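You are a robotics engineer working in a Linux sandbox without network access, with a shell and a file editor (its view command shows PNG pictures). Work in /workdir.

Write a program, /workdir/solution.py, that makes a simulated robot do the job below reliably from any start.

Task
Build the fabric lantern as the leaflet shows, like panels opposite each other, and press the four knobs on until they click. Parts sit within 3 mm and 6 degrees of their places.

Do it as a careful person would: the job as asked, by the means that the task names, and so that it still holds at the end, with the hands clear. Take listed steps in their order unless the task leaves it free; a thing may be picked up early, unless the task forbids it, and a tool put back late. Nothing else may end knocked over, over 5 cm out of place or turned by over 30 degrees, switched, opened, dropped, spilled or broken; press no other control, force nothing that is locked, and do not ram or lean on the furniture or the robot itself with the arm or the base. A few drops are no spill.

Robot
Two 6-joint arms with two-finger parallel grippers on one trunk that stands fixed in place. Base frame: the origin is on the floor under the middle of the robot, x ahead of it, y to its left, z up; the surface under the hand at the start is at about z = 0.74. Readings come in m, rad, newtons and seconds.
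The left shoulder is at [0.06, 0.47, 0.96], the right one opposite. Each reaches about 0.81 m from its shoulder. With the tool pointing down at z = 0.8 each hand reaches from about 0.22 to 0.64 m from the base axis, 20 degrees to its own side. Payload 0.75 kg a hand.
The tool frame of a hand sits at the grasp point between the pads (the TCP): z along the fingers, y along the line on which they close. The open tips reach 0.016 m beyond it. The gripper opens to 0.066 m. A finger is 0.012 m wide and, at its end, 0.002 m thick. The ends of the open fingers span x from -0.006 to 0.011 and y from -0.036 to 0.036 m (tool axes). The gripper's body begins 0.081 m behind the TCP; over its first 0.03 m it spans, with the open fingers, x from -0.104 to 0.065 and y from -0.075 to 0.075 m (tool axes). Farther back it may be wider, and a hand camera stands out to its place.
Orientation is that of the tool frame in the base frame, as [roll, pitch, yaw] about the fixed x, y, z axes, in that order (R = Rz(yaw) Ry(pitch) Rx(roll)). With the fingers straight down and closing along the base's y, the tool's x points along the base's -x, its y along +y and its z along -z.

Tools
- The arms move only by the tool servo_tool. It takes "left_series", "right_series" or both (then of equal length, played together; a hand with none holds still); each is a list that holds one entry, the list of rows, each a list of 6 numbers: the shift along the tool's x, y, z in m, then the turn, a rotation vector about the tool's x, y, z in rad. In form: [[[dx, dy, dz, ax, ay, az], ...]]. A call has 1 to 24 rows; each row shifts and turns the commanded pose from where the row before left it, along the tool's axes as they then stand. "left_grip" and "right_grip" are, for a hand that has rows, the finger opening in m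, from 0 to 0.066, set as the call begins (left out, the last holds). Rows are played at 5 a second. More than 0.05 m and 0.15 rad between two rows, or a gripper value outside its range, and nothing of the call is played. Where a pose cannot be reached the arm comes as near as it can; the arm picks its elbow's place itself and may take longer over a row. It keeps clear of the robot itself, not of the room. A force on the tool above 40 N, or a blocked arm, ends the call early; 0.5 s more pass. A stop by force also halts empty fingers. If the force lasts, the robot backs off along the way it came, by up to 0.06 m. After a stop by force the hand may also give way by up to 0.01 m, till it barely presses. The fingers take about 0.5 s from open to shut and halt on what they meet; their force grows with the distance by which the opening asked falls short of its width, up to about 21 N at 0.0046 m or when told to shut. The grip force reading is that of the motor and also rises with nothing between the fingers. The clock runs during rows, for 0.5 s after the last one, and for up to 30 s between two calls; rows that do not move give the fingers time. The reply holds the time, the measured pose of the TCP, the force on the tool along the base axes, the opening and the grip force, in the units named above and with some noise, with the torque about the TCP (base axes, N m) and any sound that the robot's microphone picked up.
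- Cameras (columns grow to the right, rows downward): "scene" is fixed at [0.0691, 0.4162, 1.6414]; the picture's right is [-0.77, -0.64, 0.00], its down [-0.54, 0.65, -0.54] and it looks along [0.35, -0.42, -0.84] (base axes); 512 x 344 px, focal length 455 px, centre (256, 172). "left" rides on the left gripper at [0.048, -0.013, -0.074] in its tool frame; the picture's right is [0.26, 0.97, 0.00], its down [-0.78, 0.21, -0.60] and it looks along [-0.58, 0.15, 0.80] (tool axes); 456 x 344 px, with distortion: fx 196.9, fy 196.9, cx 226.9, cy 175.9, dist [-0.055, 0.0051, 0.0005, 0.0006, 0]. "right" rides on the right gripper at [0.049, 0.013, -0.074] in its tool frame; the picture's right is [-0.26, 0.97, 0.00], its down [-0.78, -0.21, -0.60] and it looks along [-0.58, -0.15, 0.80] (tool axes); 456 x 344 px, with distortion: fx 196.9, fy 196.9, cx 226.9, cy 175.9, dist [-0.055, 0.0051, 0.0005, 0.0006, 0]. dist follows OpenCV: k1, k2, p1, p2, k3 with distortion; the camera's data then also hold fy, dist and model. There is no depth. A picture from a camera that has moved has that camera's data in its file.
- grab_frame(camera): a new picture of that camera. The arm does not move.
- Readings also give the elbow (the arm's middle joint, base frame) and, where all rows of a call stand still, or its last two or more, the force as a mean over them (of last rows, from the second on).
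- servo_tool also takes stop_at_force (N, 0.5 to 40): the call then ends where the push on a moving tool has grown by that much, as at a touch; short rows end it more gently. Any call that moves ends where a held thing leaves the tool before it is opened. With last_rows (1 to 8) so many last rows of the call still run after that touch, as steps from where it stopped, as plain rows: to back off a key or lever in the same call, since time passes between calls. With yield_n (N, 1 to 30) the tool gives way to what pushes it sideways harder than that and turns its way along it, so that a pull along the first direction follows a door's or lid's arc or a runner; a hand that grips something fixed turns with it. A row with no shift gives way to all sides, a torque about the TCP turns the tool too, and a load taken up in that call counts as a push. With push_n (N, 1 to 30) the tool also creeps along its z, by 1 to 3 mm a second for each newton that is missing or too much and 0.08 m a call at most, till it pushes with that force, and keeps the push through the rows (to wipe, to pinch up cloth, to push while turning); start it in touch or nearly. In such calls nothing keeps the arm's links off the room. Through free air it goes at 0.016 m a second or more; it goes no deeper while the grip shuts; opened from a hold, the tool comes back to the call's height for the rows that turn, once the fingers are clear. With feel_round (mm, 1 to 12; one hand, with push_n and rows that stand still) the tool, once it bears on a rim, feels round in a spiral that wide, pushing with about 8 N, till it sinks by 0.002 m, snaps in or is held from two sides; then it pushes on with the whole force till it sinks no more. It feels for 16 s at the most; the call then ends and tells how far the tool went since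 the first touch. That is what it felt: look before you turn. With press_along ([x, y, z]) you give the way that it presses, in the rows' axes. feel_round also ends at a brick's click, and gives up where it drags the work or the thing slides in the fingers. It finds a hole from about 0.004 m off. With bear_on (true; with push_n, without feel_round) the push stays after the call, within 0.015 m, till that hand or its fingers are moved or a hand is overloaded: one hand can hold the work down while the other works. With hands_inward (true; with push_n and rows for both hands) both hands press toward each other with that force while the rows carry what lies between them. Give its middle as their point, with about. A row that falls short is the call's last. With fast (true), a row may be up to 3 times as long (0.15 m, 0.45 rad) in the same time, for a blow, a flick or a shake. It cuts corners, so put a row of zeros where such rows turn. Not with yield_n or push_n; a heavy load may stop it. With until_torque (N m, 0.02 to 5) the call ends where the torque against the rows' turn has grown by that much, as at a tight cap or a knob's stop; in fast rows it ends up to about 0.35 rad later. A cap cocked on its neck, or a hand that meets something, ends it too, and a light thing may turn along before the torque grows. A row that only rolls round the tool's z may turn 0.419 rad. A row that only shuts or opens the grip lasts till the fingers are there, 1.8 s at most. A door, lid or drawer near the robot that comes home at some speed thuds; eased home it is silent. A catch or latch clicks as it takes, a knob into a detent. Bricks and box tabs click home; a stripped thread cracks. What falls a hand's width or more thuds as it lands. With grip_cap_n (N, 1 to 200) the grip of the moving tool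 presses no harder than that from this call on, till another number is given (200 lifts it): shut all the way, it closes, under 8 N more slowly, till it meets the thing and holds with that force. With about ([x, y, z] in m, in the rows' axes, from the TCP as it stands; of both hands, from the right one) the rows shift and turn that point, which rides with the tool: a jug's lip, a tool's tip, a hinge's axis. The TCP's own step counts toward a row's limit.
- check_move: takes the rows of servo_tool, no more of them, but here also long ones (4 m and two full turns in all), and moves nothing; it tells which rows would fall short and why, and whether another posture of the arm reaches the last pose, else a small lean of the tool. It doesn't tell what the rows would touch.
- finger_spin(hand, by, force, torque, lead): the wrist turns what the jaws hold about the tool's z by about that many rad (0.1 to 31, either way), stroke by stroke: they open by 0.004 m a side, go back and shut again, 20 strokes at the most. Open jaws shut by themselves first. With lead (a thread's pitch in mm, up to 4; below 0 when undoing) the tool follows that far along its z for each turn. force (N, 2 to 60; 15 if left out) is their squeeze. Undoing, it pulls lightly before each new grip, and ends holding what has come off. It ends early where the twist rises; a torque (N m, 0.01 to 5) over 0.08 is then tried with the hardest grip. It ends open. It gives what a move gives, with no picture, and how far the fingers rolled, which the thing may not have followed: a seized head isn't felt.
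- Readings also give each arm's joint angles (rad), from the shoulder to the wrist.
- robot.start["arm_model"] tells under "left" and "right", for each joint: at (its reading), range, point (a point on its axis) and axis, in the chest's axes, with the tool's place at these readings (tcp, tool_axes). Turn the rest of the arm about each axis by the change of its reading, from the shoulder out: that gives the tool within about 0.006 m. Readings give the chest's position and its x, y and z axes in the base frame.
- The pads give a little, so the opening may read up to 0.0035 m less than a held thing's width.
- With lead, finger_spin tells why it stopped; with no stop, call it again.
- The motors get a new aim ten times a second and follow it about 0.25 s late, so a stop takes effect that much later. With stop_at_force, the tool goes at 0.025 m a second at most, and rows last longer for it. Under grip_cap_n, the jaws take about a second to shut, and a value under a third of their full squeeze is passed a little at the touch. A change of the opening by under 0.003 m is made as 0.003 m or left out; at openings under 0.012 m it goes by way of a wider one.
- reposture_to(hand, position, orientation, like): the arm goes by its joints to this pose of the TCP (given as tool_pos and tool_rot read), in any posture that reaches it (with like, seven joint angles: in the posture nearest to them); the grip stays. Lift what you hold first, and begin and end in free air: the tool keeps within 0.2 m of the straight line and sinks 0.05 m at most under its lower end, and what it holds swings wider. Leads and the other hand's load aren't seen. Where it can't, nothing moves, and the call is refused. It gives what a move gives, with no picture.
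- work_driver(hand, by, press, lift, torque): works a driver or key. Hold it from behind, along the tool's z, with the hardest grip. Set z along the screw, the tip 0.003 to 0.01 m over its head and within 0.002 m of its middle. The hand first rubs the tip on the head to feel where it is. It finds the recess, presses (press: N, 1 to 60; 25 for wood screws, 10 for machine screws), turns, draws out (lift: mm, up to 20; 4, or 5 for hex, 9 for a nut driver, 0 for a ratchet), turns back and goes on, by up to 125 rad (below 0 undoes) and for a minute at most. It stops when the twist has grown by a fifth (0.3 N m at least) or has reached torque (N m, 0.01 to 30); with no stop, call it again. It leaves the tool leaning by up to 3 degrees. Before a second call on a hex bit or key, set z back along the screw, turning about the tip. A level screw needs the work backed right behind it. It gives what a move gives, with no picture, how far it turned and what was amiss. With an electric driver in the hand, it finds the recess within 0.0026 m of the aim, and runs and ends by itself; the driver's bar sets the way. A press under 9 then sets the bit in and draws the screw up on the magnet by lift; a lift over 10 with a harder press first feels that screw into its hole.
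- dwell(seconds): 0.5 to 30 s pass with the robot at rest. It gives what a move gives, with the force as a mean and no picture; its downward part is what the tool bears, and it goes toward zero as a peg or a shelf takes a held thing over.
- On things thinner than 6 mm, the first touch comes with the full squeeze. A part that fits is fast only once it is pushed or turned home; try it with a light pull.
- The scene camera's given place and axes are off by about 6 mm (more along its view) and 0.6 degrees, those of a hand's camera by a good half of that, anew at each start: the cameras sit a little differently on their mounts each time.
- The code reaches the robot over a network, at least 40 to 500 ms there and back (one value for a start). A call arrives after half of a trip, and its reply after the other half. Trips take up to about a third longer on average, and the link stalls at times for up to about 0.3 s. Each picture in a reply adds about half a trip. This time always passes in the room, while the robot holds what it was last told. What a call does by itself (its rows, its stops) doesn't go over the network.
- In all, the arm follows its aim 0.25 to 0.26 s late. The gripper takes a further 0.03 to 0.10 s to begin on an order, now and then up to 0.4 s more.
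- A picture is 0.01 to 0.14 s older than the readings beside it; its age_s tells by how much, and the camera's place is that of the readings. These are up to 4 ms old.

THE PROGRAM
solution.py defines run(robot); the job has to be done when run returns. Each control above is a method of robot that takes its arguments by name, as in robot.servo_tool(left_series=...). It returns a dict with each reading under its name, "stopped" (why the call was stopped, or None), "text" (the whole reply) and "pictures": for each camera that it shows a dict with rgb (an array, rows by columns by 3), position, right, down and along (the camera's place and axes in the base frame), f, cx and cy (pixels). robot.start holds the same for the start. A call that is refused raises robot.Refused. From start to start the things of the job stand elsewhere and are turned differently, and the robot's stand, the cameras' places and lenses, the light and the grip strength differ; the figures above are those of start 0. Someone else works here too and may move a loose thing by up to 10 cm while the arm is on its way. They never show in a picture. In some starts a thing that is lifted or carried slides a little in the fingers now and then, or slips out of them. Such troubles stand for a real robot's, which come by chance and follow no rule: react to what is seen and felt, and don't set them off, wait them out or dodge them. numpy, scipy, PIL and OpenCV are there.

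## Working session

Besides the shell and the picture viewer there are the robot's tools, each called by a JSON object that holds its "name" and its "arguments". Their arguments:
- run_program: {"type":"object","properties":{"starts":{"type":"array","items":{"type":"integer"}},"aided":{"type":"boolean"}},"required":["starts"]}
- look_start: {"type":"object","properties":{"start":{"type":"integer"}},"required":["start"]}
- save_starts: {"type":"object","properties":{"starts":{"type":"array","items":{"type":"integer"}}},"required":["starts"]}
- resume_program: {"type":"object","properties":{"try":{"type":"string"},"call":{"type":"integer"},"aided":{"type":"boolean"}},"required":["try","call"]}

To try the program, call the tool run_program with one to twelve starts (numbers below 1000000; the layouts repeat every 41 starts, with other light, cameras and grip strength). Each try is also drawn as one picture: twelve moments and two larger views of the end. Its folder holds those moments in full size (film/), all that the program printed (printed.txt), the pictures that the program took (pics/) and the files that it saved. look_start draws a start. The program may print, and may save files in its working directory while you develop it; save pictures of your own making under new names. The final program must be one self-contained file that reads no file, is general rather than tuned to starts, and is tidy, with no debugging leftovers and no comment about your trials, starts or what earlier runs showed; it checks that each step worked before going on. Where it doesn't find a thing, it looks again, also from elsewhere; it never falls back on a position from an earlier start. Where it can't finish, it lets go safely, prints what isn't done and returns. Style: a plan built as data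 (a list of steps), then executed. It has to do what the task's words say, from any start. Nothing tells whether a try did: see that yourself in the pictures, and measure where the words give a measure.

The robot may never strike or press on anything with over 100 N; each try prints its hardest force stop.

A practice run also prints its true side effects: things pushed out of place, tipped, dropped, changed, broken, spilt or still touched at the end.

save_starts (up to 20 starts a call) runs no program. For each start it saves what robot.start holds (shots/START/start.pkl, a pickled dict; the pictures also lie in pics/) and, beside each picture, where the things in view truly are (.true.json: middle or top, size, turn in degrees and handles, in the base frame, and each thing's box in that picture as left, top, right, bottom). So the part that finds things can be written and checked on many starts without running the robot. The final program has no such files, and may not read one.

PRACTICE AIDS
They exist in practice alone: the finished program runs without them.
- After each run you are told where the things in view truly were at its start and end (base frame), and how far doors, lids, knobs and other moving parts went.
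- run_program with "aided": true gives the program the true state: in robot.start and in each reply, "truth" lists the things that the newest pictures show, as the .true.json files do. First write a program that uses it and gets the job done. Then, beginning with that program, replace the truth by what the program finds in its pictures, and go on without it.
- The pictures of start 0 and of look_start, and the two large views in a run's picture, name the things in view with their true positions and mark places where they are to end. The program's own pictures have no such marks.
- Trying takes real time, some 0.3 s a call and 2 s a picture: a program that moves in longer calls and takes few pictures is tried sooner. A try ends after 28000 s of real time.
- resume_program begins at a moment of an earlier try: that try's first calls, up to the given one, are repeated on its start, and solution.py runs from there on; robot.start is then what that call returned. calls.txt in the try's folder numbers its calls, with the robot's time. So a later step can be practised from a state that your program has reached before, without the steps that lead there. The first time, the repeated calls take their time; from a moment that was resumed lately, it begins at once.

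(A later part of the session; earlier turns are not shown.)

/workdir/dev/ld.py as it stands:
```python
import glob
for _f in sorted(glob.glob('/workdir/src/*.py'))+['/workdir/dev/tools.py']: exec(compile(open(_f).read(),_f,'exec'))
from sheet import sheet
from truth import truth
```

```bash
cd /workdir; cat src/f_world.py src/e_finding.py; cat dev/kinsim.py
```

```text
# ------------------------------------------------------------------------------------------------- world

class World:
    """All frames with their joint covariance, and the things that are known to be there."""

    def __init__(self):
        self.covariance = np.zeros((0, 0))
        self.frames, self.things, self.arms = [], [], []
        self.templates = [Template(kind, np.eye(4)) for kind in KIT]
        self.unseen = np.ones(len(CELLS))
        self.is_table, self.is_paper = np.zeros((2, len(CELLS)), bool)
        self.leaflet, self.brink_votes = CELLS[:0], np.zeros(len(BRINK))
        self.looks = 0

    def allot(self, frame, deviation):
        slot = slice(len(self.covariance), len(self.covariance) + len(deviation))
        self.covariance = np.pad(self.covariance, (0, len(deviation)))
        self.covariance[slot, slot] = np.diag(np.square(deviation))
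        self.frames.append(frame)
        return slot

    def fade(self, frame, keep):
        self.covariance[frame.slot] *= keep
        self.covariance[:, frame.slot] *= keep

    def add(self, kind, parent, local, deviation, about=None):
        thing = Thing(self, kind, parent, local, np.zeros(6))
        thing.loosen(deviation, about)
        self.things.append(thing)
        return thing

    def forget(self, thing):
        """Gives a thing up as lost; the search for it will begin around its last place."""
        self.things = [other for other in self.things if not other.rides_on(thing)]
        self.unseen = np.maximum(self.unseen, 0.1 + np.exp(-(norm((CELLS - thing.middle)[:, :2], axis=1) / 0.13) ** 2))

    def all(self, *kinds):
        return [thing for thing in self.things if thing.kind in kinds]

    def bodies(self, *leave_out):
        return [thing.body for thing in self.things if not any(map(thing.rides_on, leave_out))]

    def relation(self, frame, viewer):
        """The frame's pose as the viewer has it, that pose's slopes by the state, and its covariance."""
        H = adjoint(inv(frame.pose)) @ (frame.motion() - viewer.motion())
        return inv(viewer.pose) @ frame.pose, H, H @ self.covariance @ H.T

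    def absorb(self, frame, camera, match):
        """The Kalman update for a measured pose of the frame in the camera."""
        floor = np.diag(np.repeat([0.0005 * norm(match.pose[:3, 3]), 0.001], 3) ** 2)
        information = np.linalg.solve(np.eye(6) + match.information @ floor, match.information)
        total = np.zeros(len(self.covariance))
        for _ in range(3):
            X, H, S = self.relation(frame, camera)
            gain = self.covariance @ H.T @ np.linalg.solve(np.eye(6) + information @ S, information)
            change = gain @ (twist_of(inv(X) @ match.pose) + H @ total) - total
            total += change
            for each in self.frames:
                each.correct(change[each.slot])
            if abs(change).max() < 0.004:
                break
        self.covariance -= gain @ (H @ self.covariance)
        self.covariance = (self.covariance + self.covariance.T) / 2

    def scene(self, arm, leave_out=None):
        """All that the arm's camera may see."""
        return [t.body for t in self.things if t is not leave_out] + arm.bodies()[:1] + arm.other.bodies()

    def matcher(self, arm, picture, kind, leave_out=None, riders=()):
        back = inv(arm.camera.pose)
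        return Matcher(picture, kind, [Body(k, back @ T) for k, T in self.scene(arm, leave_out)], riders)

    def track(self, arm, picture, thing):
        """Measures a known thing anew, or counts a miss where it should show and does not."""
        if thing.kind in PANELS and not thing.identified:
            self.read_fabric(arm, picture, thing)
        X, _, S = self.relation(thing, arm.camera)
        matcher = self.matcher(arm, picture, thing.kind, thing)
        searches = 3 if thing.holder else 1
        match = matcher.fit(X, S, searches)
        if match is None or match.count < 6:
            return
        if match.quality < 0.8 and not thing.seat:
            play, about = thing.play(6, 0.07)
            A = adjoint(inv(thing.pose) @ about) * play
            wider = matcher.fit(X, S + A @ A.T, searches)
            gain = (wider.quality - match.quality) * min(wider.count, match.count)
            if wider.quality > max(0.75, match.quality + 0.15) and gain > 4 and wider.share > 0.3 and wider.colour > 0.4:
                thing.loosen(play, about)
                match = wider
        if match.quality > 0.6 + 0.2 * (match.share < 0.3) and match.colour > 0.2:
            self.absorb(thing, arm.camera, match)
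            thing.seen, thing.sightings, thing.misses = self.looks, thing.sightings + 1, 0
            if thing.kind is POST and not thing.identified:
                self.read_grooves(arm, picture, thing)
        elif match.share > 0.5 and match.colour < 0.35:
            there, _, gone = matcher.likeness(X)
            thing.misses += 2 if gone > there + 0.5 else 0.5 if there < 0.4 else 0.2

    def read_fabric(self, arm, picture, panel):
        panel.clues += fabric_clue(picture, arm.camera.pose, self.scene(arm), panel.pose)
        if abs(panel.clues[0]) > 0.2:
            panel.kind = RED_PANEL if panel.clues[0] > 0 else CREAM_PANEL
        panel.identified = abs(panel.clues[0]) > 0.9

    def read_grooves(self, arm, picture, post):
        clues = post.clues + groove_clues(picture, arm.camera.pose, self.scene(arm), post.pose)
        turns = max(range(4), key=lambda k: np.roll(clues, -k) @ [1, 1, -1, -1])
        post.rename_sides(turn_z(turns * QUARTER))
        post.clues = np.roll(clues, -turns)
        post.identified = min(post.clues[:2] - post.clues[2:]) > 0

    def unexplained(self, arm, picture):
        """A mask of the pixels that show nothing known."""
        grid = np.dstack(np.meshgrid(*(np.arange(1.5, size, 4) for size in picture.size)))
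        near = cast(self.matcher(arm, picture, None).others, picture.rays(grid.reshape(-1, 2)))[0]
        free = cv2.resize(np.uint8(near == 0).reshape(grid.shape[:2]), picture.size, interpolation=cv2.INTER_NEAREST)
        return cv2.erode(free, np.ones((3, 3)))

    def admit(self, arm, picture, kind, T):
        """Adds a thing near the guessed pose if the picture bears it out."""
        deviation = spread(3 + 0.06 * kind.radius / MM, 0.1, 0.001, 0.1 * (kind.folds > 0 or tilt(T) > 0.5))
        about = pose(apply(T, kind.middle))
        A, H = adjoint(inv(T) @ about) * deviation, adjoint(inv(T)) @ arm.camera.motion()
        matcher = self.matcher(arm, picture, kind, riders=RIDERS.get(kind, ()))
        X = inv(arm.camera.pose) @ T
        S = H @ self.covariance @ H.T + 100 * A @ A.T
        sideways = matcher.slopes(X, np.array([kind.middle] * 2), np.eye(2))
        held = np.vstack([sideways / norm(sideways @ A, axis=1)[:, None], 10 * adjoint(T)[5]])
        S -= S @ held.T @ np.linalg.solve(np.eye(3) + held @ S @ held.T, held @ S)
        match = matcher.fit(X, (S + S.T) / 2)
        if match is None or match.colour < 0.7 or match.share < 0.5:
            return False
        within, around, _ = matcher.likeness(match.pose)
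        if within + match.colour < 1.6 + 0.1 * (kind in RIDERS) or around < 0.65:
            return False
        if any(gap(Body(kind, T), t.body, 0) < -8 * MM or norm(t.middle - about[:3, 3]) < 0.018 for t in self.things):
            return False
        thing = self.add(kind, None, T, 10 * deviation * [1, 1, 0.1, 0.1, 0.1, 0.5], about)
        self.absorb(thing, arm.camera, match)
        thing.seen, thing.sightings = self.looks, 1
        for rider, local in RIDERS.get(kind, ()):
            lean = [0, 0, 0, 0.05 * (rider in PANELS), 0, 0]
            self.add(rider, thing, local, spread(1.2, 0.3, 0.004, 0.02) + lean).home = thing, local
        return True

    def discover(self, arm, picture):
        free = None
        for template in self.templates:
            missing = KIT.get(template.kind, 4) - len(self.all(template.kind))
            if missing > 0:
                free = self.unexplained(arm, picture) if free is None else free
                for T in template.guesses(picture, arm.camera.pose, free, missing + 2):
                    if missing and self.admit(arm, picture, template.kind, T):
                        missing, free = missing - 1, None

    def observe(self, arm, picture):
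        self.looks += 1
        if arm.opening > 15 * MM:
            X, _, S = self.relation(arm.hand, arm.camera)
            match = Matcher(picture, finger_shapes(FINGER_EDGES, arm.opening, False), []).fit(X, S)
            if match and match.colour > 0.4:
                arm.finger_looks += 1
                self.absorb(arm.hand, arm.camera, match._replace(information=match.information / arm.finger_looks))
        eye = arm.camera.pose[:3, 3]
        for thing in sorted(self.things, key=lambda t: norm(t.middle - eye) / t.kind.radius):
            self.track(arm, picture, thing)
        for thing in self.things:
            built_in = any(part.seat and part.rides_on(thing) for part in self.things)
            in_rack = thing.kind in RIDERS or thing.parent
            patience = min(1 + 2 * thing.sightings, 6) if in_rack else min(thing.sightings, 2)
            if thing.misses >= patience and not built_in and not thing.holder:
                self.forget(thing)
        self.discover(arm, picture)
        self.map_table(arm, picture)

    def map_table(self, arm, picture):
        pixels, shows = in_view(picture, arm.camera.pose, self.scene(arm), BRINK.reshape(-1, 3))
        votes = (sample(picture.cues[GREEN], pixels) - 0.3) * shows / cdist(BRINK.reshape(-1, 3), [arm.camera.pose[:3, 3]])[:, 0] ** 2
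        self.brink_votes = 0.95 * self.brink_votes + votes.reshape(len(BRINK), -1).sum(1)
        pixels, shows = in_view(picture, arm.camera.pose, self.scene(arm), CELLS)
        self.unseen *= 1 - shows * sharpness(arm.camera.pose[:3, 3], CELLS)
        self.is_table |= shows & (sample(picture.cues[GREEN], pixels) > 0.8)
        self.is_paper |= shows & (sample(picture.cues[WHITE], pixels) > 0.7)
        paper = np.uint8(self.is_paper & ~self.is_table & (CELLS[:, 0] > 0.55)).reshape(GRID.shape[:2])
        self.leaflet = GRID[cv2.morphologyEx(paper, cv2.MORPH_OPEN, np.ones((1, 3))) > 0]

    @property
    def table_edge(self):
        """The x at which the table begins."""
        return BRINK[np.cumsum(self.brink_votes - 1e-6).argmin(), 0, 0]


def sharpness(eye, cells):
    """The chance that a small thing on these cells of the table is noticed from the eye."""
    return np.clip(2.2 - 4 * norm(cells - eye, axis=1), 0, 0.75)


class Room:
    """What a moving arm has to keep clear of: bodies, the robot's stand, a floor and the leaning leaflet."""

    def __init__(self, world, bodies, floor=TABLE):
        self.bodies, self.floor, self.leaflet = [*bodies, Body(STAND, on_table(0, 0))], floor, world.leaflet[:, :2]
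        self.middles = np.array([apply(T, kind.middle) for kind, T in self.bodies])
        self.radii = np.array([kind.radius for kind, _ in self.bodies])

    def clearance(self, body, enough):
        points = apply(body.pose, body.kind.points)
        enough = min(enough, points[:, 2].min() - self.floor)
        feet = points[:, :2] - np.outer(points[:, 2] - TABLE, [0.55, 0])
        enough = min(enough, cdist(feet[feet[:, 0] > 0.53], self.leaflet).min(initial=1) - 0.015)
        distances = norm(self.middles - apply(body.pose, body.kind.middle), axis=1) - self.radii - body.kind.radius
        for number in np.flatnonzero(distances < max(enough, 0)):
            enough = gap(body, self.bodies[number], enough)
        return enough


# ---------------------------------------------------------------------------------------- finding things

KIT = {TOP: 1, BASE: 1, PANEL_RACK: 1, POST_RACK: 1, CUP: 1, CANDLE: 1, KNOB: 4}
RIDERS = {POST_RACK: [Body(POST, pose((x * MM, 0, 24 * MM))) for x in (-78, -26, 26, 78)],
          PANEL_RACK: [Body(kind, pose((x * MM, 0, 6 * MM), (0, 0, QUARTER)))
                       for kind, x in zip(2 * PANELS, (-72, -24, 24, 72))]}
AREA = np.array([[0.17, -0.66], [0.70, 0.56]])
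GRID = np.array([[(x, y, TABLE) for y in np.arange(*AREA[:, 1], 0.025)] for x in np.arange(*AREA[:, 0], 0.025)])
CELLS = GRID.reshape(-1, 3)
BRINK = np.array([[(x, y, TABLE) for y in np.arange(-0.25, 0.15, 0.025)] for x in np.arange(0.2, 0.34, 0.004)])


class Template:
    """A resting shape in rough: groups of points of one material each, and a ring of table around them."""

    def __init__(self, kind, rest):
        self.kind, self.rest = kind, rest
        steps = np.linspace(-1, 1, 40) * (kind.radius + 0.012)
        spots = np.array(list(itertools.product(steps, steps, [0]))) + apply(rest, kind.middle) * [1, 1, 0]
        near, _, material, _, rough = cast([Body(kind, up(-50) @ rest)], spots - [0, 0, 50])
        inner = spots[near > 0] + np.outer(50 - 50 / near[near > 0], [0, 0, 1])
        groups = [(m, inner[material[near > 0] == m]) for m in set(material[(near > 0) & ~rough])]
        for rider in {rider for rider, _ in RIDERS.get(kind, ())}:
            groups.append((rider.solids[-1].material, [T[:3, 3] + [0, 0, z * MM] for z in range(70, 130, 5)
                                                       for other, T in RIDERS[kind] if other is rider]))
        distance = cdist(spots[:, :2], inner[:, :2])
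        ring = np.flatnonzero(abs(distance.min(1) - 0.006 - 0.04 * kind.radius) < 0.002 + 0.02 * kind.radius)
        ring = RANDOM.choice(ring, 24, replace=False)
        raised = spots[ring] + inner[distance[ring].argmin(1)] * [0, 0, 1]
        self.points = np.vstack([spots[ring], raised, *(RANDOM.choice(points, 24) for _, points in groups)])
        self.materials = np.repeat([GREEN, GREEN, *(m for m, _ in groups)], 24)

    @staticmethod
    def placed(points, places):
        """Points of the shape when it lies at places, each given as x, y and yaw."""
        turned = (points[..., 0] + 1j * points[..., 1]) * np.exp(1j * places[..., 2])
        return np.stack(np.broadcast_arrays(turned.real + places[..., 0], turned.imag + places[..., 1],
                                            points[..., 2] + TABLE), -1)

    def score(self, picture, camera, free, places):
        pixels = picture.project(np.float32(apply(inv(camera), self.placed(self.points, places[:, None]))))
        cue, bare = picture.cue(self.materials, pixels), sample(picture.cues[GREEN], pixels)
        cue = np.where(self.materials == GREEN, cue, 0.1 + 0.7 * cue + 0.2 * (1 - bare))
        cue = np.where(picture.shows(pixels) & (sample(free, pixels) > 0), cue, 0.35).reshape(len(places), -1, 24)
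        ring, groups = cue[:, :2].max(1).mean(1), cue[:, 2:].mean(2)
        inside = np.all((places[:, :2] > AREA[0]) & (places[:, :2] < AREA[1]), 1)
        return inside * ring**0.4 * groups.prod(1) ** (0.6 / groups.shape[1])

    def guesses(self, picture, camera, free, most):
        """Poses on the table at which the shape covers free pixels of its colour, the best first."""
        material = self.kind.solids[0].material
        near_table = cv2.dilate(np.uint8(picture.cues[GREEN] > 0.6), np.ones((21, 21)))
        pixels = np.argwhere((picture.cues[material] > 0.6) & free & near_table)[:, ::-1]
        if len(pixels) < 12:
            return
        rays = picture.rays(RANDOM.choice(pixels, 2000)) @ camera[:3, :3].T
        places = np.outer(RANDOM.uniform(-np.pi, np.pi, 2000), [0, 0, 1])
        anchors = self.placed(RANDOM.choice(self.points[self.materials == material], 2000), places) - camera[:3, 3]
        places[:, :2] = (rays * (anchors[:, 2:] / np.minimum(rays[:, 2:], -1e-3)) - anchors)[:, :2]
        scores = self.score(picture, camera, free, places)
        for _ in range(most):
            if scores.max() < 0.4:
                return
            place = places[scores.argmax()]
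            scores[norm((places - place)[:, :2], axis=1) < 0.025] = 0
            for width in (0.2, 0.15, 0.1, 0.06, 0.03):
                tries = place + width * RANDOM.normal(size=(100, 3)) * [self.kind.radius, self.kind.radius, 1]
                tries[0] = place
                results = self.score(picture, camera, free, tries)
                place = tries[results > results.max() - 0.01].mean(0)
            if results.max() > 0.52:
                yield on_table(*place) @ self.rest


def groove_clues(picture, camera, bodies, T):
    """For each side of a post: +1 where a dark groove shows, -1 where the side is plain, else 0."""
    strips = MM * np.array([[9.2, y, z] for z in range(15, 136, 8) for y in np.linspace(-6, 6, 9)])
    clues = np.zeros(4)
    for side in range(4):
        pixels, shows = in_view(picture, camera, bodies, apply(T @ turn_z(side * QUARTER), strips))
        pixels = pixels.reshape(-1, 9, 2)[shows.reshape(-1, 9).all(1)]
        if len(pixels) > 4:
            across = unit(pixels[-1, 4] - pixels[0, 4])[::-1] * [1, -1]
            if abs((pixels[:, -1] - pixels[:, 0]) @ across).mean() > 5.5:
                light = sample(picture.cues[LIGHT], pixels).mean(0)
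                clues[side] = np.sign(min(light[:3].max(), light[6:].max()) - light[3:6].min() - 0.13)
    return clues


def fabric_clue(picture, camera, bodies, T):
    """Up to +1 where a panel's fabric shows red, down to -1 where it shows cream."""
    spots = MM * np.array(list(itertools.product(range(-24, 25, 12), (-1, 1), range(30, 115, 14))))
    pixels, shows = in_view(picture, camera, bodies, apply(T, spots))
    if shows.sum() < 10 or cv2.contourArea(cv2.convexHull(np.float32(pixels[shows]))) < 150:
        return 0
    return (sample(picture.cues[RED], pixels[shows]) - sample(picture.cues[CREAM], pixels[shows])).mean()
# kinematic dry run of the whole plan with true poses and no pictures
exec(open('/workdir/dev/ld.py').read())
def dry(S,verbose):
    o=pickle.load(open(f'/workdir/shots/{S}/start.pkl','rb'));n=dict(looks=0,rows=0,calls=0);log=[]
    def see(a,d): a.picture=Picture(d,(135,152,130))
    def look(a):
        n['looks']+=1;a.world.looks+=1
        for t in a.world.things: t.seen=a.world.looks;t.sightings=5;t.identified=True;t.misses=0
    def send(a,rows,**k):
        n['rows']+=len(rows);n['calls']+=1;a.links.move(a.command);a.reading=forward(a.side,a.q)
        for v in k.values(): a.opening=v or (HANDLING[cur[0].thing.kind].width-1)*MM
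    def tc(a): a.command=a.q
    cur=[None]
    def seize(b,c):
        cur[0]=c;log.append('%s:%s%.0f/%.0f'%(c.thing.kind.name[:3],c.arm.name[0].upper(),180-np.degrees(tilt(c.grasp)),c.cost));_seize(b,c)
    def pw(b,arm,goal,h,e):
        w=_pw(b,arm,goal,h,e)
        if w: d=w.camera.pose[:3,3]-goal[:3,3]-[0,0,h.entry*MM];log[-1]+='(%.0f,%.0f)'%(norm(d)*100,np.degrees(np.arcsin(unit(d)[2])))*verbose
        else: log[-1]+='(none)'
        return w
    Arm.see,Arm.look,Arm.send,Arm.take_command,Arm.lead=see,look,send,tc,lambda a,q,w:0*q;Builder.seize=seize;World.track=lambda *a:None;Builder.survey=lambda b:look(b.arms[0]);Arm.push=lambda a,*r:(setattr(a,'clicks',a.clicks+1),log.append('P%s%.0f'%(a.name[0].upper(),180-np.degrees(tilt(a.hand.pose)))));Builder.post_watcher=pw
    b=Builder(Stub(o));w=b.world;T=truth(S);from_truth(w,T);e=min(pickle.load(open('/workdir/dev/edges.pkl','rb'))[S]);e=e if e<1 else .2;World.table_edge=e;w.is_table[:]=(CELLS[:,0]>e)&(CELLS[:,1]>-.6);w.leaflet=CELLS[(CELLS[:,0]>.66)&(abs(CELLS[:,1]+.04)<.21)];look(b.arms[0]);t=time.time()
    Arm.room=lambda a:Room(a.world,a.world.bodies(a.hand)+a.other.bodies())
    for st in PLAN[1:]:
        if st.arguments and not [x for x in w.all(st.arguments[0].kind) if not x.seat]: continue
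        try: st.action(b,*st.arguments)
        except Trouble as e: log.append('FAIL %s: %s'%(st.text,e));break
    print(S,'%.0fs'%(time.time()-t),'L%d T%.0f'%(n['looks'],n['rows']*.2+n['calls']*.9),' '.join(log),flush=True)
_seize=Builder.seize;_pw=Builder.post_watcher
if __name__=='__main__':
    for S in sys.argv[1:]: dry(int(S),len(sys.argv)<5)
```

```bash
cd /workdir; cat src/a_geometry.py src/b_shapes.py
```

```text
"""Builds the fabric lantern with two soft arms and their hand cameras.

Every picture is matched against solid models of the parts. One Kalman filter holds the poses of the
parts together with the errors of the arms and cameras, so looking at the work also calibrates the robot.
The job itself is the list PLAN at the end of this file. Shapes are given in mm, all else in m and rad.
"""
import functools
import itertools
from collections import namedtuple

import cv2
import numpy as np
from numpy.linalg import norm
from scipy.optimize import linear_sum_assignment
from scipy.sparse.csgraph import dijkstra
from scipy.spatial import ConvexHull
from scipy.spatial.distance import cdist
from scipy.spatial.transform import Rotation

MM = 0.001
TABLE = 0.74
QUARTER = np.pi / 2
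DOWN = np.array([0, 0, -1.0])
RANDOM = np.random.default_rng(0)


class Trouble(Exception):
    """An action did not work out; the step may be tried again."""


# ---------------------------------------------------------------------------------------------- geometry

def pose(shift=(0, 0, 0), turn=(0, 0, 0)):
    """A 4 x 4 pose from a shift and a rotation vector."""
    T = np.eye(4)
    T[:3, :3] = cv2.Rodrigues(np.array(turn, float))[0]
    T[:3, 3] = shift
    return T


def turn_x(angle):
    return pose(turn=(angle, 0, 0))


def turn_y(angle):
    return pose(turn=(0, angle, 0))


def turn_z(angle):
    return pose(turn=(0, 0, angle))


def up(height):
    return pose((0, 0, height))


def nudge(twist):
    return pose(twist[:3], twist[3:])


def twist_of(T):
    """The inverse of nudge."""
    if np.trace(T) > 3.9999:
        turn = np.array([T[2, 1] - T[1, 2], T[0, 2] - T[2, 0], T[1, 0] - T[0, 1]]) / 2
    else:
        turn = cv2.Rodrigues(T[:3, :3])[0].ravel()
    return np.concatenate([T[:3, 3], turn])


def inv(T):
    U = np.eye(4)
    U[:3, :3] = T[:3, :3].T
    U[:3, 3] = -T[:3, 3] @ T[:3, :3]
    return U


def apply(T, points):
    return np.asarray(points) @ T[:3, :3].T + T[:3, 3]


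def adjoint(T):
    """Carries a twist from the frame T into the frame that T is given in."""
    x, y, z = T[:3, 3]
    A = np.zeros((6, 6))
    A[:3, :3] = A[3:, 3:] = T[:3, :3]
    A[:3, 3:] = np.array([[0, -z, y], [z, 0, -x], [-y, x, 0]]) @ T[:3, :3]
    return A


def unit(v):
    return v / np.maximum(norm(v, axis=-1, keepdims=True), 1e-12)


def between(A, B, share):
    return A @ nudge(share * twist_of(inv(A) @ B))


def heading(T):
    return np.arctan2(T[1, 0] - T[0, 1], T[0, 0] + T[1, 1])


def tilt(T):
    return np.arccos(np.clip(T[2, 2], -1, 1))


def on_table(x, y, yaw=0.0):
    return pose((x, y, TABLE), (0, 0, yaw))


# -------------------------------------------------------------------------------------------- kinematics

UPPER_ARM, FOREARM, HAND, ELBOW_BEND = 0.30586, 0.3, 0.1998, 0.19598
JOINT_LOW = np.array([-1.2, -1.2, 0.6, -1.9, 0.2, -2.95])
JOINT_HIGH = np.array([1.7, 1.18, 2.6, 1.9, 2.13, 2.95])
TOOL_DOWN = turn_y(np.pi)


def shoulder(side):
    """side is +1 for the left arm and -1 for the right."""
    return np.array([0.06, 0.47 * side, 0.96])


def arm_frames(side, q, stretch=(0, 0)):
    """The poses of the forearm (at the elbow) and of the tool."""
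    upper = pose(shoulder(side), (0, 0, -side * q[0])) @ turn_y(q[1] + ELBOW_BEND)
    fore = upper @ pose((0, 0, UPPER_ARM + stretch[0]), (0, q[2] - ELBOW_BEND, 0))
    wrist = fore @ pose((0, 0, FOREARM + stretch[1]), (0, 0, -side * q[3])) @ turn_y(q[4])
    return fore, wrist @ pose((0, 0, HAND), (0, 0, -side * q[5]))


def forward(side, q):
    return arm_frames(side, q)[1]


def inverse(side, T, stretch=(0, 0)):
    """The joint angles for a tool pose; the elbow is straight where the pose is too far away."""
    upper, fore = UPPER_ARM + stretch[0], FOREARM + stretch[1]
    wrist = T[:3, 3] - HAND * T[:3, 2] - shoulder(side)
    span = np.clip(norm(wrist), 0.05, upper + fore - 1e-6)
    swing = np.arctan2(wrist[1], wrist[0])
    lean = np.arccos(unit(wrist)[2]) - np.arccos((upper**2 + span**2 - fore**2) / (2 * upper * span))
    bend = np.arccos((span**2 - upper**2 - fore**2) / (2 * upper * fore))
    M = turn_y(-lean - bend) @ turn_z(-swing) @ T
    return np.array([-side * swing, lean - ELBOW_BEND, bend + ELBOW_BEND, -side * np.arctan2(M[1, 2], M[0, 2]),
                     tilt(M), -side * np.arctan2(M[2, 1], -M[2, 0])])


def within_limits(q):
    return np.all(q > JOINT_LOW) and np.all(q < JOINT_HIGH)


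def derivative(function, x):
    """The twists, in its own frame, by which the pose function(x) moves with each entry of x."""
    back = inv(function(x))
    return np.array([twist_of(back @ function(x + step)) for step in 1e-6 * np.eye(len(x))]).T * 1e6


def gravity_load(side, q):
    """Roughly the torque of the arm's own weight on each joint."""
    pitch = q[1] + q[2]
    hand = 0.7 * (np.sin(pitch) * np.cos(q[4]) + np.cos(pitch) * np.sin(q[4]) * np.cos(q[3]))
    elbow = 3.3 * np.sin(pitch) + hand
    roll = -0.7 * np.sin(pitch) * np.sin(q[4]) * np.sin(q[3])
    wrist = 0.7 * (np.cos(pitch) * np.sin(q[4]) + np.sin(pitch) * np.cos(q[4]) * np.cos(q[3]))
    return np.array([0, 6.0 * np.sin(q[1] + ELBOW_BEND) + elbow, elbow, roll, wrist, 0])


# ------------------------------------------------------------------------------------------------ shapes

GREEN, BLACK, WALNUT, PALE, RED, BRASS, WHITE, CREAM, LIGHT, CREASE = range(10)
TENON, SOCKET, BASE_TOP, POST_LENGTH, PIN, PLATE, HANDLE = 16, 50, 24, 140, 19, 8, 50


def box(x, y, low, high, at=(0, 0), bevel=0):
    """The corners of a box with half widths x and y."""
    corners = np.array(list(itertools.product((-1, 1), repeat=3)))
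    half = np.array([x, y, (high - low) / 2])
    cuts = bevel * (1 - np.eye(3)) if bevel else [0]
    return np.vstack([corners * (half - cut) for cut in cuts]) + [*at, (high + low) / 2]


def lathe(*profile, at=(0, 0), sides=16):
    """The corners of an upright round body with the given (radius, height) profile."""
    angles = (np.arange(sides) + 0.5) * 2 * np.pi / sides
    grow = 1 / np.sinc(1 / sides) ** 2
    return np.array([[at[0] + grow * r * np.cos(a), at[1] + grow * r * np.sin(a), z]
                     for r, z in profile for a in angles])


class Solid:
    """A convex body with convex holes. A rough one hides things, but its outline is not measured."""

    def __init__(self, material, *corners, holes=(), rough=False):
        self.material, self.rough = material, rough
        self.holes = [Solid(material, hole) for hole in holes]
        self.corners = np.vstack(corners) * MM
        self.middle = (self.corners.min(0) + self.corners.max(0)) / 2
        self.half, self.radius = np.ptp(self.corners, axis=0) / 2, norm(self.corners - self.middle, axis=1).max()
        hull = ConvexHull(self.corners)
        self.planes, face = np.unique(hull.equations.round(7), axis=0, return_inverse=True)
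        face = face.ravel()
        self.edges = np.array([[*np.delete(hull.simplices[i], k), face[i], face[j]]
                               for (i, k), j in np.ndenumerate(hull.neighbors) if face[i] < face[j]])

    def heights(self, points):
        """How far points lie outside of each face."""
        return points @ self.planes[:, :3].T + self.planes[:, 3]

    def crossing(self, eye, rays):
        """The nearness (1 / depth) at which rays enter and leave, and the face they enter by."""
        height = self.heights(eye) + 1e-12
        near = rays @ (self.planes[:, :3].T / -height)
        entering = np.where(height > 0, near, np.inf)
        return entering.min(1), np.where(height < 0, near, 0).max(1).clip(0), entering.argmin(1)

    def hit(self, eye, rays):
        """The nearness of the surface along rays (0 for a miss) and its normal (0 inside a hole)."""
        near, far, face = self.crossing(eye, rays)
        normal = self.planes[face, :3]
        for hole in self.holes:
            enter, leave, _ = hole.crossing(eye, rays)
            inside = (enter * 1.0001 >= near) & (near > leave)
            near[inside], normal[inside] = leave[inside], 0
        return np.where((near > far * 1.0001) & (near < np.inf), near, 0), normal

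    def edges_from(self, eye):
        """The ends of the edges that may show from the eye: outline, sharp creases and rims of holes."""
        front = self.heights(eye) > 0
        a, b = self.edges[:, 2:].T
        show = (front[a] != front[b]) | (front[a] & self.sharp())
        return np.vstack([self.corners[self.edges[show, :2]]] +
                         [hole.corners[hole.edges[hole.sharp(), :2]] for hole in self.holes])

    def sharp(self):
        return (self.planes[self.edges[:, 2], :3] * self.planes[self.edges[:, 3], :3]).sum(1) < 0.3

    def wire(self, step):
        """Points along all edges."""
        return np.vstack([np.linspace(a, b, int(norm(b - a) / step) + 2) for a, b in self.corners[self.edges[:, :2]]])


class Kind:
    """A rigid shape that looks the same in `folds` turns about its z axis (0: in any turn)."""

    def __init__(self, name, folds, *solids, step=6 * MM):
        self.name, self.folds, self.solids = name, folds, solids
        wire = np.vstack([solid.wire(step) for solid in solids])
        self.points = wire[np.unique((wire / step * 2).round(), axis=0, return_index=True)[1]]
        self.middle = (wire.min(0) + wire.max(0)) / 2
        self.radius = norm(wire - self.middle, axis=1).max()


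Body = namedtuple("Body", "kind pose")


def gap(one, other, enough):
    """Roughly the free distance between two bodies, up to what is enough."""
    if norm(apply(one.pose, one.kind.middle) - apply(other.pose, other.kind.middle)) > (
            one.kind.radius + other.kind.radius + max(enough, 0)):
        return enough
    for a, b in ((one, other), (other, one)):
        points = apply(inv(b.pose) @ a.pose, a.kind.points)
        for solid in b.kind.solids:
            near = points[(abs(points - solid.middle) < solid.half + enough).all(1)]
            enough = solid.heights(near).max(1).min(initial=enough)
    return enough


CORNERS = [(-SOCKET, -SOCKET), (SOCKET, -SOCKET), (SOCKET, SOCKET), (-SOCKET, SOCKET)]
BASE = Kind("base", 4, Solid(WALNUT, box(68, 68, 0, BASE_TOP), holes=[
    lathe((23, 18), (23, BASE_TOP), sides=24), *(box(6.4, 6.4, 7, BASE_TOP, at) for at in CORNERS)]))
CUP = Kind("cup", 0, Solid(BRASS, lathe((20, 0), (22, 2), (22, 20), sides=24),
                           holes=[lathe((18.7, 3), (18.7, 20), sides=24)]))
CANDLE = Kind("candle", 0, Solid(WHITE, lathe((16, 0), (17.9, 2), (17.9, 38.5), sides=24)),
              Solid(BRASS, lathe((2, 38.5), (5, 46), (1, 59), sides=6), rough=True))
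KNOB = Kind("knob", 0, Solid(RED, lathe((10, 0), (10.8, 2), (10.8, 14), (6, 17), (1, 18)),
                             holes=[lathe((4.5, 0), (4.5, 12), sides=8)]))
POST = Kind("post", 1,
            Solid(PALE, box(9, 9, 0, POST_LENGTH),
                  holes=[box(2.25, 3, 0, POST_LENGTH, (6.75, 0)), box(3, 2.25, 0, POST_LENGTH, (0, 6.75))]),
            Solid(PALE, box(6, 6, 1.2 - TENON, 0), box(4.8, 4.8, -TENON, 0)),
            Solid(PALE, lathe((4, POST_LENGTH), (4, POST_LENGTH + 15.5), (2.6, POST_LENGTH + PIN), sides=12)))
RED_PANEL, CREAM_PANEL = PANELS = tuple(
    Kind(name, 2, Solid(WALNUT, box(45, 2.5, 0, 139, bevel=0.8), holes=[box(37, 2.5, 8, 131)]),
         Solid(fabric, box(37, 0.5, 8, 131)))
    for name, fabric in (("red panel", RED), ("cream panel", CREAM)))
TOP = Kind("top frame", 2,
           Solid(WALNUT, box(68, 68, 0, PLATE), holes=[
               box(37, 37, 0, PLATE), *(lathe((4.7, 0), (4.7, PLATE), at=at, sides=12) for at in CORNERS)]),
           Solid(PALE, lathe((4.9, -36), (4.9, 36), at=(HANDLE, 0), sides=12)[:, ::-1]),
           *(Solid(PALE, lathe((9, PLATE), (6, 46), at=(50 * end, 0), sides=8),
                   box(6, 5, 45, 56, (42 * end, 0)), rough=True) for end in (-1, 1)))
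POST_RACK = Kind("post rack", 2, Solid(PALE, box(105, 30, 0, 24)))
PANEL_RACK = Kind("panel rack", 2, Solid(PALE, box(100, 55, 0, 24)))
STAND = Kind("robot's stand", 1, Solid(BLACK, box(200, 620, 40, 112, (-10, 0)), rough=True), step=0.05)
WORK_SPACE = Kind("work space", 4, Solid(GREEN, box(120, 120, 0, 220), rough=True), step=0.05)
FOREARM_SHAPE = Kind("forearm", 1, Solid(BLACK, box(38, 38, -30, 330), rough=True), step=0.025)
GRIPPER_BODY = Kind("gripper", 1, Solid(BLACK, box(33, 76, -112, -74), rough=True),
                    Solid(BLACK, box(18, 30, -120, -62, (52, 0)), rough=True),
                    Solid(BLACK, box(38, 28, -150, -81, (-68, 0)), rough=True),
                    Solid(BLACK, box(38, 42, -220, -100), rough=True), step=0.012)
FINGER_HULL = [(-3.5, 0, 17), (8.5, 0, 17), (-3.5, 3, 17), (8.5, 3.5, 17), (-21.5, 4, -35), (-21.5, 22, -35),
               (16, 18, -18), (28, 4, -42), (28, 30, -42), (-30, 4, -70), (-30, 32, -70), (28, 32, -70), (28, 8, -70)]
FINGER_EDGES = [(-2.2, 0, 16.4), (-20.47, 5.05, -35), (7.7, 0, 16.4), (7.6, 2.53, 16.4), (14.72, 16.99, -18)]
GRIP_POINT = pose((2.7 * MM, 0, 14 * MM))


def finger_shapes(corners, opening, rough):
    finger = np.array(corners) + [0, opening / MM / 2, 0]
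    return Kind("fingers", 1, *(Solid(BLACK, finger * [1, sign, 1], rough=rough) for sign in (1, -1)))


@functools.lru_cache(maxsize=None)
def finger_hull(opening_mm):
    return finger_shapes(FINGER_HULL, max(opening_mm, 0) * MM, True)
```

```bash
cd /workdir; cat src/c_picture.py src/d_frames.py
```

```text
# ---------------------------------------------------------------------------------------------- pictures

# Colours relative to the table, as logarithms of red / green, green / blue and brightness:
# the material, the means, the spreads, and the correlations of the pairs 0-1, 0-2 and 1-2.
COLOURS = [
    (GREEN, (0.001, 0.013, -0.19), (0.020, 0.022, 0.19), (0.24, -0.12, -0.47)),
    (GREEN, (0.002, -0.010, 0.05), (0.011, 0.016, 0.10), (-0.31, 0.21, -0.53)),
    (BLACK, (0.114, -0.037, -1.40), (0.030, 0.039, 0.22), (-0.14, -0.20, -0.24)),
    (WALNUT, (0.315, 0.082, -0.94), (0.058, 0.064, 0.29), (0.49, -0.27, -0.70)),
    (WALNUT, (0.305, 0.021, -0.57), (0.049, 0.056, 0.20), (0.91, -0.56, -0.62)),
    (PALE, (0.330, 0.298, -0.57), (0.032, 0.053, 0.24), (0.40, -0.47, -0.57)),
    (PALE, (0.348, 0.226, -0.26), (0.022, 0.030, 0.21), (0.37, -0.55, -0.12)),
    (RED, (0.925, -0.007, -0.68), (0.184, 0.069, 0.35), (0.30, -0.37, -0.86)),
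    (RED, (1.449, 0.019, -1.50), (0.366, 0.101, 0.33), (-0.62, -0.74, 0.24)),
    (BRASS, (0.360, 0.763, -0.39), (0.050, 0.100, 0.28), (0.89, -0.80, -0.73)),
    (BRASS, (0.435, 1.164, -1.05), (0.155, 0.384, 0.37), (0.89, -0.78, -0.75)),
    (WHITE, (0.124, 0.011, 0.13), (0.017, 0.049, 0.31), (-0.46, 0.46, -0.92)),
    (CREAM, (0.251, 0.152, -0.58), (0.050, 0.049, 0.24), (0.74, -0.63, -0.67)),
]
LENS = np.array([-0.055, 0.0051, 0.0005, 0.0006, 0])
STEPS = np.arange(-9, 9.1, 0.5)


def blur(image, sigma):
    return cv2.GaussianBlur(image, (0, 0), sigma)


def sample(image, pixels, how=cv2.INTER_LINEAR):
    """The image's values at an array of pixels, shaped (n, 2) or (m, n, 2)."""
    grid = np.float32(pixels.reshape(len(pixels), -1, 2))
    values = cv2.remap(image, grid, None, how, borderMode=cv2.BORDER_REPLICATE)
    return values.reshape(pixels.shape[:-1] + image.shape[2:])


class Picture:
    """A picture with its lens and, in cues, a map for each material of how much a pixel looks like it.

    LIGHT is the brightness, which falls into a hole. A CREASE may be darker on either side, so its map is blank.
    """

    def __init__(self, data, table_colour):
        self.rgb = blur(np.float32(data["rgb"]), 0.7)
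        self.size = np.array(self.rgb.shape[1::-1])
        self.focal, self.centre = data["f"], np.array([data["cx"], data["cy"]]) - 0.5
        self.lens = np.array(data.get("dist", LENS), float)
        colour = blur(self.rgb, 0.5) + 6
        red, green, blue = cv2.split(colour)
        greenish = (green > 1.05 * red) & (green > 1.06 * blue) & (green > 70)
        self.table_colour = np.median(colour[greenish], 0) if greenish.mean() > 0.04 else table_colour
        red, green, blue = cv2.split(np.log(colour / np.float32(self.table_colour)))
        self.features = np.dstack([red - green, green - blue, (red + green + blue) / 3])
        odds = np.zeros((LIGHT, *red.shape), np.float32)
        for material, mean, spread, (ab, ac, bc) in COLOURS:
            root = np.linalg.cholesky(np.array([[1, ab, ac], [ab, 1, bc], [ac, bc, 1]]) * np.outer(spread, spread))
            off = cv2.transform(self.features - np.float32(mean), np.linalg.inv(root))
            odds[material] += (1 + cv2.transform(off * off, np.ones((1, 3))) / 7) ** -5 / np.prod(np.diag(root))
        self.cues = np.concatenate([odds / (odds.sum(0) + 1e-9), self.features[None, ..., 2], 0 * odds[:1]])

    def project(self, points):
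        depth = np.maximum(points[..., 2], 1e-3)
        x, y = (points[..., 0] / depth).clip(-3, 3), (points[..., 1] / depth).clip(-3, 3)
        k1, k2, p1, p2 = self.lens[:4]
        r = np.minimum(x * x + y * y, 4)
        gain = 1 + r * (k1 + k2 * r) + 2 * (p1 * y + p2 * x)
        return np.stack([x * gain + p2 * r, y * gain + p1 * r], -1) * self.focal + self.centre

    def rays(self, pixels):
        rays = np.ones((len(pixels), 3))
        rays[:, :2] = (pixels - self.centre) / self.focal
        for _ in range(5):
            rays[:, :2] += (pixels - self.project(rays)) * 1.08 / self.focal
        return rays

    def shows(self, pixels, border=3):
        return np.all((pixels > border) & (pixels < self.size - 1 - border), -1)

    def cue(self, materials, pixels):
        """The value of each pixel in the map of its own material."""
        pixels = pixels.clip(0, self.size - 1)
        pixels[..., 1] += self.size[1] * materials
        return sample(self.cues.reshape(-1, self.size[0]), pixels)

    def edges_across(self, pixels, normals, materials):
        """For each of the STEPS along each normal: the exact offset of an edge there, how sure it is
        that there is one, and by how much the likeness to the material falls across it."""
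        steps = np.arange(STEPS[0] - 2, STEPS[-1] + 2.1, 0.5)
        line = pixels[:, None] + steps[:, None] * normals[:, None]
        along = normals[:, None, ::-1] * [1, -1]
        left, middle, right = (sample(self.rgb, line + k * along, cv2.INTER_CUBIC) for k in (-1.2, 0, 1.2))
        colour = (left + middle + right) / 3
        slope = norm(colour[:, 4:-2] - colour[:, 2:-4], axis=2)
        before, here, after = slope[:, :-2], slope[:, 1:-1], slope[:, 2:]
        contrast = (here**2 - 0.5 * ((left - right)[:, 4:-4] ** 2).sum(2)).clip(0)
        cue = self.cue(materials[:, None], line)
        green = sample(self.cues[GREEN], line) * (materials[:, None] < LIGHT)
        fall, greening = cue[:, :-8] - cue[:, 8:], green[:, 8:] - green[:, :-8]
        sure = contrast / (contrast + 30) * (0.65 + fall + greening).clip(0, 1) * ((here >= before) & (here > after))
        bend = np.minimum(before - 2 * here + after, -1e-6)
        return (STEPS + 0.25 * ((before - after) / bend).clip(-1, 1), sure,
                np.maximum(fall, greening * (cue.max(1)[:, None] > 0.3)))

# ------------------------------------------------------------------------------------- model of the scene

def spread(across, height, lean, yaw):
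    """Standard deviations of a pose from lengths in mm and angles in rad."""
    return np.array([across * MM, across * MM, height * MM, lean, lean, yaw])


class Frame:
    """A pose relative to a parent frame, with its share of the filter's state."""

    def __init__(self, world, parent, local, deviation):
        self.world, self.parent, self.local = world, parent, local
        self.slot = world.allot(self, deviation)

    @property
    def pose(self):
        return self.parent.pose @ self.local if self.parent else self.local

    def own_motion(self):
        return np.eye(6)

    def motion(self):
        """The frame's twist in the robot's base frame for each entry of the state."""
        J = self.parent.motion() if self.parent else np.zeros((6, len(self.world.covariance)))
        J[:, self.slot] = adjoint(self.pose) @ self.own_motion()
        return J

    def correct(self, change):
        self.local = self.local @ nudge(change)

    def rides_on(self, frame):
        return self is frame or (self.parent is not None and self.parent.rides_on(frame))

    def loosen(self, deviation, about=None):
        """Admits that the frame may have moved; the deviations hold in the world pose `about`."""
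        A = np.diag(deviation) if about is None else adjoint(inv(self.pose) @ about) * deviation
        self.world.covariance[self.slot, self.slot] += A @ A.T

    def attach(self, parent, deviation, local=None, about=None):
        """Makes the frame ride on a new parent, where it is now or at the given local pose."""
        if local is None:
            local = inv(parent.pose) @ self.pose if parent else self.pose
        self.parent, self.local = parent, local
        self.world.fade(self, 0)
        self.loosen(deviation, about)


class Thing(Frame):
    def __init__(self, world, kind, parent, local, deviation):
        super().__init__(world, parent, local, deviation)
        self.kind, self.seen, self.sightings, self.misses = kind, -1, 0, 0
        self.clues, self.identified = np.zeros(4), kind not in (POST, *PANELS)
        self.seat = self.home = None

    @property
    def middle(self):
        return apply(self.pose, self.kind.middle)

    @property
    def body(self):
        return Body(self.kind, self.pose)

    @property
    def holder(self):
        return next((arm for arm in self.world.arms if arm.hand is self.parent), None)

    def rename_sides(self, turn):
        """Turns the frame within the thing, which stays where it is, and so does what rides on it."""
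        A, P = adjoint(inv(turn)), self.world.covariance
        self.local = self.local @ turn
        P[self.slot] = A @ P[self.slot]
        P[:, self.slot] = P[:, self.slot] @ A.T
        for rider in self.world.things:
            if rider.parent is self:
                rider.local = inv(turn) @ rider.local

    def play(self, shift, turn):
        """Deviations for a move within the support, and the pose in which they hold."""
        if self.holder:
            return np.array([shift * MM, 0.05 * shift * MM, shift * MM, 0.2 * turn, 2 * turn, 0.2 * turn]), self.parent.pose @ GRIP_POINT
        if self.parent:
            return spread(shift, shift, turn, turn * (self.kind.folds > 0)), self.pose @ pose(self.kind.middle)
        return spread(shift, 0, 0, turn * (self.kind.folds > 0 or tilt(self.pose) > 0.5)), pose(self.middle)


Outline = namedtuple("Outline", "points directions materials weights share")
Match = namedtuple("Match", "pose information quality colour count share surprise")


def cast(bodies, rays):
    """What rays from the origin meet first: its nearness, body, material, normal and roughness."""
    count = len(rays)
    near, owner, material = np.zeros(count), np.full(count, -1), np.full(count, GREEN)
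    normal, rough = np.zeros((count, 3)), np.zeros(count, bool)
    directions = unit(rays)
    for number, (kind, T) in enumerate(bodies):
        eye = inv(T)[:3, 3]
        for solid in kind.solids:
            middle = apply(T, solid.middle)
            tangent = middle @ middle - solid.radius**2
            some = np.flatnonzero(directions @ middle > (np.sqrt(tangent) if tangent > 0 else -1))
            if len(some):
                nearness, normals = solid.hit(eye, rays[some] @ T[:3, :3])
                first = nearness > near[some]
                some = some[first]
                near[some], normal[some] = nearness[first], normals[first] @ T[:3, :3].T
                owner[some], material[some], rough[some] = number, solid.material, solid.rough
    return near, owner, material, normal, rough


def in_view(picture, camera, bodies, points):
    """The pixels of points for a camera pose, and whether each of them shows."""
    back = inv(camera)
    points = apply(back, points)
    pixels = picture.project(points)
    shows = picture.shows(pixels, 8) & (points[:, 2] > 0.02)
    shows[shows] = cast([Body(kind, back @ T) for kind, T in bodies], points[shows])[0] < 1.001
    return pixels, shows


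def best_draw(score, slopes, start, widest, finest):
    """The draw from a standard normal distribution with the best score(draws, width), in ever narrower rounds.

    The slopes tell how far a draw moves the points of an outline; widths are such moves in pixels.
    """
    best, width = start[None], min(norm(slopes) / np.sqrt(len(slopes)) * 2, widest)
    for number in itertools.count():
        narrow = np.linalg.inv((4 if number else 0.5) * np.eye(6) + slopes.T @ slopes * 2 / len(slopes) / width**2)
        steps = RANDOM.normal(size=(250 if number else 600, 6)) @ np.linalg.cholesky(narrow).T
        draws = np.vstack([np.zeros(6), best, RANDOM.choice(best, len(steps)) + steps])
        width /= 2
        best = draws[np.argsort(-score(draws, width))[:10]]
        if width < finest:
            return best[0]


def edge_score(sure, slopes, start, draws, width):
    """The log odds of draws, from how sure an edge is at each of the STEPS across each point of an outline."""
    kernel = np.exp(-0.5 * ((STEPS[:, None] - STEPS) / max(width, 0.6)) ** 2)
    table = np.pad((sure**3 @ kernel**3) ** (1 / 3), ((0, 0), (1, 1)))
    steps = (2 * ((draws - start) @ slopes.T - STEPS[0]) + 1.5).clip(0, len(STEPS) + 1).astype(int)
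    return 2 * table[np.arange(len(table)), steps].sum(1) - 0.5 * (draws**2).sum(1)


def best_jump(score, draw, slopes, weights, misses, sure):
    """Improves a draw by jumps that bring one point onto an edge and move the others as little as can be."""
    ways = slopes @ np.linalg.inv(np.eye(6) + slopes.T * weights @ slopes)
    point, step = np.nonzero(sure > 0.5)
    ways, start = (ways / ((ways * slopes).sum(1, keepdims=True) + 1e-9))[point], draw
    for _ in range(4):
        draws = np.vstack([draw, draw + ways * (misses[point, step] - slopes[point] @ (draw - start))[:, None]])
        draw = draws[score(draws, 0.9).argmax()]
    return draw


class Matcher:
    """Fits one shape to a picture. All poses are in the camera's frame; others are the bodies around it."""

    def __init__(self, picture, kind, others, riders=()):
        self.picture, self.kind, self.others, self.riders = picture, kind, others, riders

    def bodies(self, X):
        return [Body(self.kind, X), *(Body(kind, X @ T) for kind, T in self.riders), *self.others]

    def place(self, X, points, directions):
        """The pixels of edge points and the normals of the edges there."""
        pixels = self.picture.project(apply(X, points))
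        along = unit(self.picture.project(apply(X, points + 1e-5 * directions)) - pixels)
        return pixels, along[:, ::-1] * [1, -1]

    def outline(self, X):
        """Points on those edges that should show; their material lies against the normal.

        The points of one edge share their errors, so they weigh the less the more they are.
        """
        eye = inv(X)[:3, 3]
        ends = np.vstack([solid.edges_from(eye) for solid in self.kind.solids if not solid.rough])
        sights = unit(ends - eye)
        length = norm(sights[:, 1] - sights[:, 0], axis=1) * self.picture.focal
        counts = np.where(length > 0.7, np.maximum(length / 3, 1), 0).astype(int)
        if not counts.any():
            return None
        shares = np.concatenate([(np.arange(n) + 0.5) / n for n in counts if n])
        starts, spans = np.repeat(ends[:, 0], counts, 0), np.repeat(ends[:, 1] - ends[:, 0], counts, 0)
        points, directions = starts + shares[:, None] * spans, unit(spans)
        unhidden = cast([Body(self.kind, X)], apply(X, points))[0] < 1.002
        pixels, normals = self.place(X, points, directions)
        keep = unhidden & self.picture.shows(pixels) & (apply(X, points)[:, 2] > 0.02)
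        if keep.sum() < 6:
            return None
        edge = np.repeat(range(len(counts)), counts)
        points, directions, pixels, normals, edge = (each[keep] for each in (points, directions, pixels, normals, edge))
        probes = np.vstack([pixels + k * normals for k in (-2, -0.5, 0.5, 2)])
        near, owner, material, facing, rough = (
            a.reshape(4, len(points), *a.shape[1:]) for a in cast(self.bodies(X), self.picture.rays(probes)))
        depth = apply(X, points)[:, 2]
        clear = ~((owner > 0) & (near * (depth - 0.008) > 1)).any(0)
        even = (material[0] == material[1]) & (material[2] == material[3]) & ~rough.any(0)
        border, lit = material[1] != material[2], facing.any(2)
        rim = ~border & (lit[1] != lit[2])
        bends = norm(np.diff(facing, axis=0), axis=2)
        crease = (bends[1] > 0.9) & (bends[0] + bends[2] < 0.9)
        flip = np.where(rim, lit[2], owner[1] != 0)
        materials = np.select([border & flip, border, rim], [material[2], material[1], LIGHT], CREASE)
        directions[flip] *= -1
        keep = clear & even & (border | crease) & (owner[1:3] == 0).any(0)
        if keep.sum() < 6:
            return None
        weights = np.where(border, 1, 0.5) / (1 + np.bincount(edge, keep)[edge] / 8)
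        return Outline(points[keep], directions[keep], materials[keep], weights[keep], clear.sum() / unhidden.sum())

    def slopes(self, X, points, normals):
        """How far each point moves along its normal, in pixels, for each twist of the shape."""
        moved = np.array([apply(X @ nudge(step), points) for step in np.vstack([np.zeros(6), 1e-6 * np.eye(6)])])
        pixels = self.picture.project(moved)
        return ((pixels[1:] - pixels[0]) * normals).sum(2).T * 1e6

    def search_by_colour(self, X, outline, root):
        """The draw that lays the outline on its material; root turns draws into twists."""
        some = RANDOM.permutation(len(outline.points))[:100]
        points, directions, materials, weights = (each[some] for each in outline[:4])
        _, normals = self.place(X, points, directions)

        def score(draws, width):
            twists = draws @ root.T
            moved = points + twists[:, None, :3] + np.cross(twists[:, None, 3:], points)
            pixels = self.picture.project(np.float32(apply(X, moved)))
            falls = [self.picture.cue(materials, pixels - k * normals) - self.picture.cue(materials, pixels + k * normals)
                     for k in (1.5, np.clip(width / 2, 3, 8))]
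            return np.clip(falls, -0.2, 0.8).mean(0) @ weights / weights.sum() - 0.004 * (draws**2).sum(1)
        return best_draw(score, self.slopes(X, points, normals) @ root, np.zeros(6), np.inf, 1)

    def fit(self, X, covariance, searches=1):
        """The best match near the pose X, or None where too little of the shape can be seen."""
        outline = self.outline(X)
        if outline is None:
            return None
        root, draws = np.linalg.cholesky(covariance + 1e-12 * np.eye(6)), [np.zeros(6)]
        if ((self.slopes(X, outline.points, self.place(X, *outline[:2])[1]) @ root) ** 2).sum(1).mean() > 2.5**2:
            draws = draws[:searches - 1] + [self.search_by_colour(X, outline, root) for _ in range(searches)]
        return max((self.refine(X, root, draw, outline) for draw in draws),
                   key=lambda match: 4 * outline.weights.sum() * match.quality - match.surprise)

    def refine(self, X, root, draw, outline):
        """The match that lays the outline on the edges near a draw."""
        drawn_at = X
        for first in (True, False):
            start, Y = draw, X @ nudge(root @ draw)
            if abs(self.place(Y, *outline[:2])[0] - self.place(drawn_at, *outline[:2])[0]).max() > 2:
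                outline, drawn_at = self.outline(Y) or outline, Y
            pixels, normals = self.place(Y, *outline[:2])
            offsets, sure, fall = self.picture.edges_across(pixels, normals, outline.materials)
            slopes = self.slopes(Y, outline.points, normals)
            J, noise = slopes @ root, np.hypot(0.4, 0.3 * MM * self.picture.focal / apply(Y, outline.points)[:, 2])
            score = functools.partial(edge_score, sure * outline.weights[:, None], J, start)
            if first:
                draw = best_draw(score, J, start, 3, 0.5)
            draw = best_jump(score, draw, J, outline.weights / noise**2, offsets - (J @ (draw - start))[:, None], sure)
            for scale in (2, 1.5, 1.2, 1.2):
                misses = (offsets - (J @ (draw - start))[:, None]) / noise[:, None]
                trust = sure / (1 + (misses / scale / 1.3) ** 2) ** 2
                best = np.arange(len(J)), trust.argmax(1)
                weight = outline.weights * trust[best] / noise**2
                draw = np.linalg.solve(np.eye(6) + J.T * weight @ J, J.T @ (weight * (offsets[best] + J @ start)))
        found = outline.weights * (2 * sure[best]).clip(0, 1) * (abs(misses[best]) < 2) / outline.weights.sum()
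        self.last = outline, found
        colour = found[fall[best] > 0.15].sum() / (1.001 - np.average(outline.materials == CREASE, weights=outline.weights))
        return Match(X @ nudge(root @ draw), slopes.T * weight @ slopes, found.sum(), colour,
                     outline.weights.sum(), outline.share, draw @ draw)

    def likeness(self, X):
        """How well the colours agree: within the outline, around it, and within it if the shape were gone."""
        pixels = self.picture.project(apply(X, self.kind.points))
        pixels = RANDOM.uniform(*np.clip([pixels.min(0) - 6, pixels.max(0) + 6], 0, self.picture.size - 1), (600, 2))
        rays = self.picture.rays(pixels)
        _, owner, material, _, rough = cast(self.bodies(X), rays)
        there, gone = self.picture.cue(material, pixels), self.picture.cue(cast(self.others, rays)[2], pixels)
        within = (owner == 0) & ~rough
        return [cue[part].sum() / max(part.sum(), 1) for cue, part in ((there, within), (there, owner < 0), (gone, within))]
```

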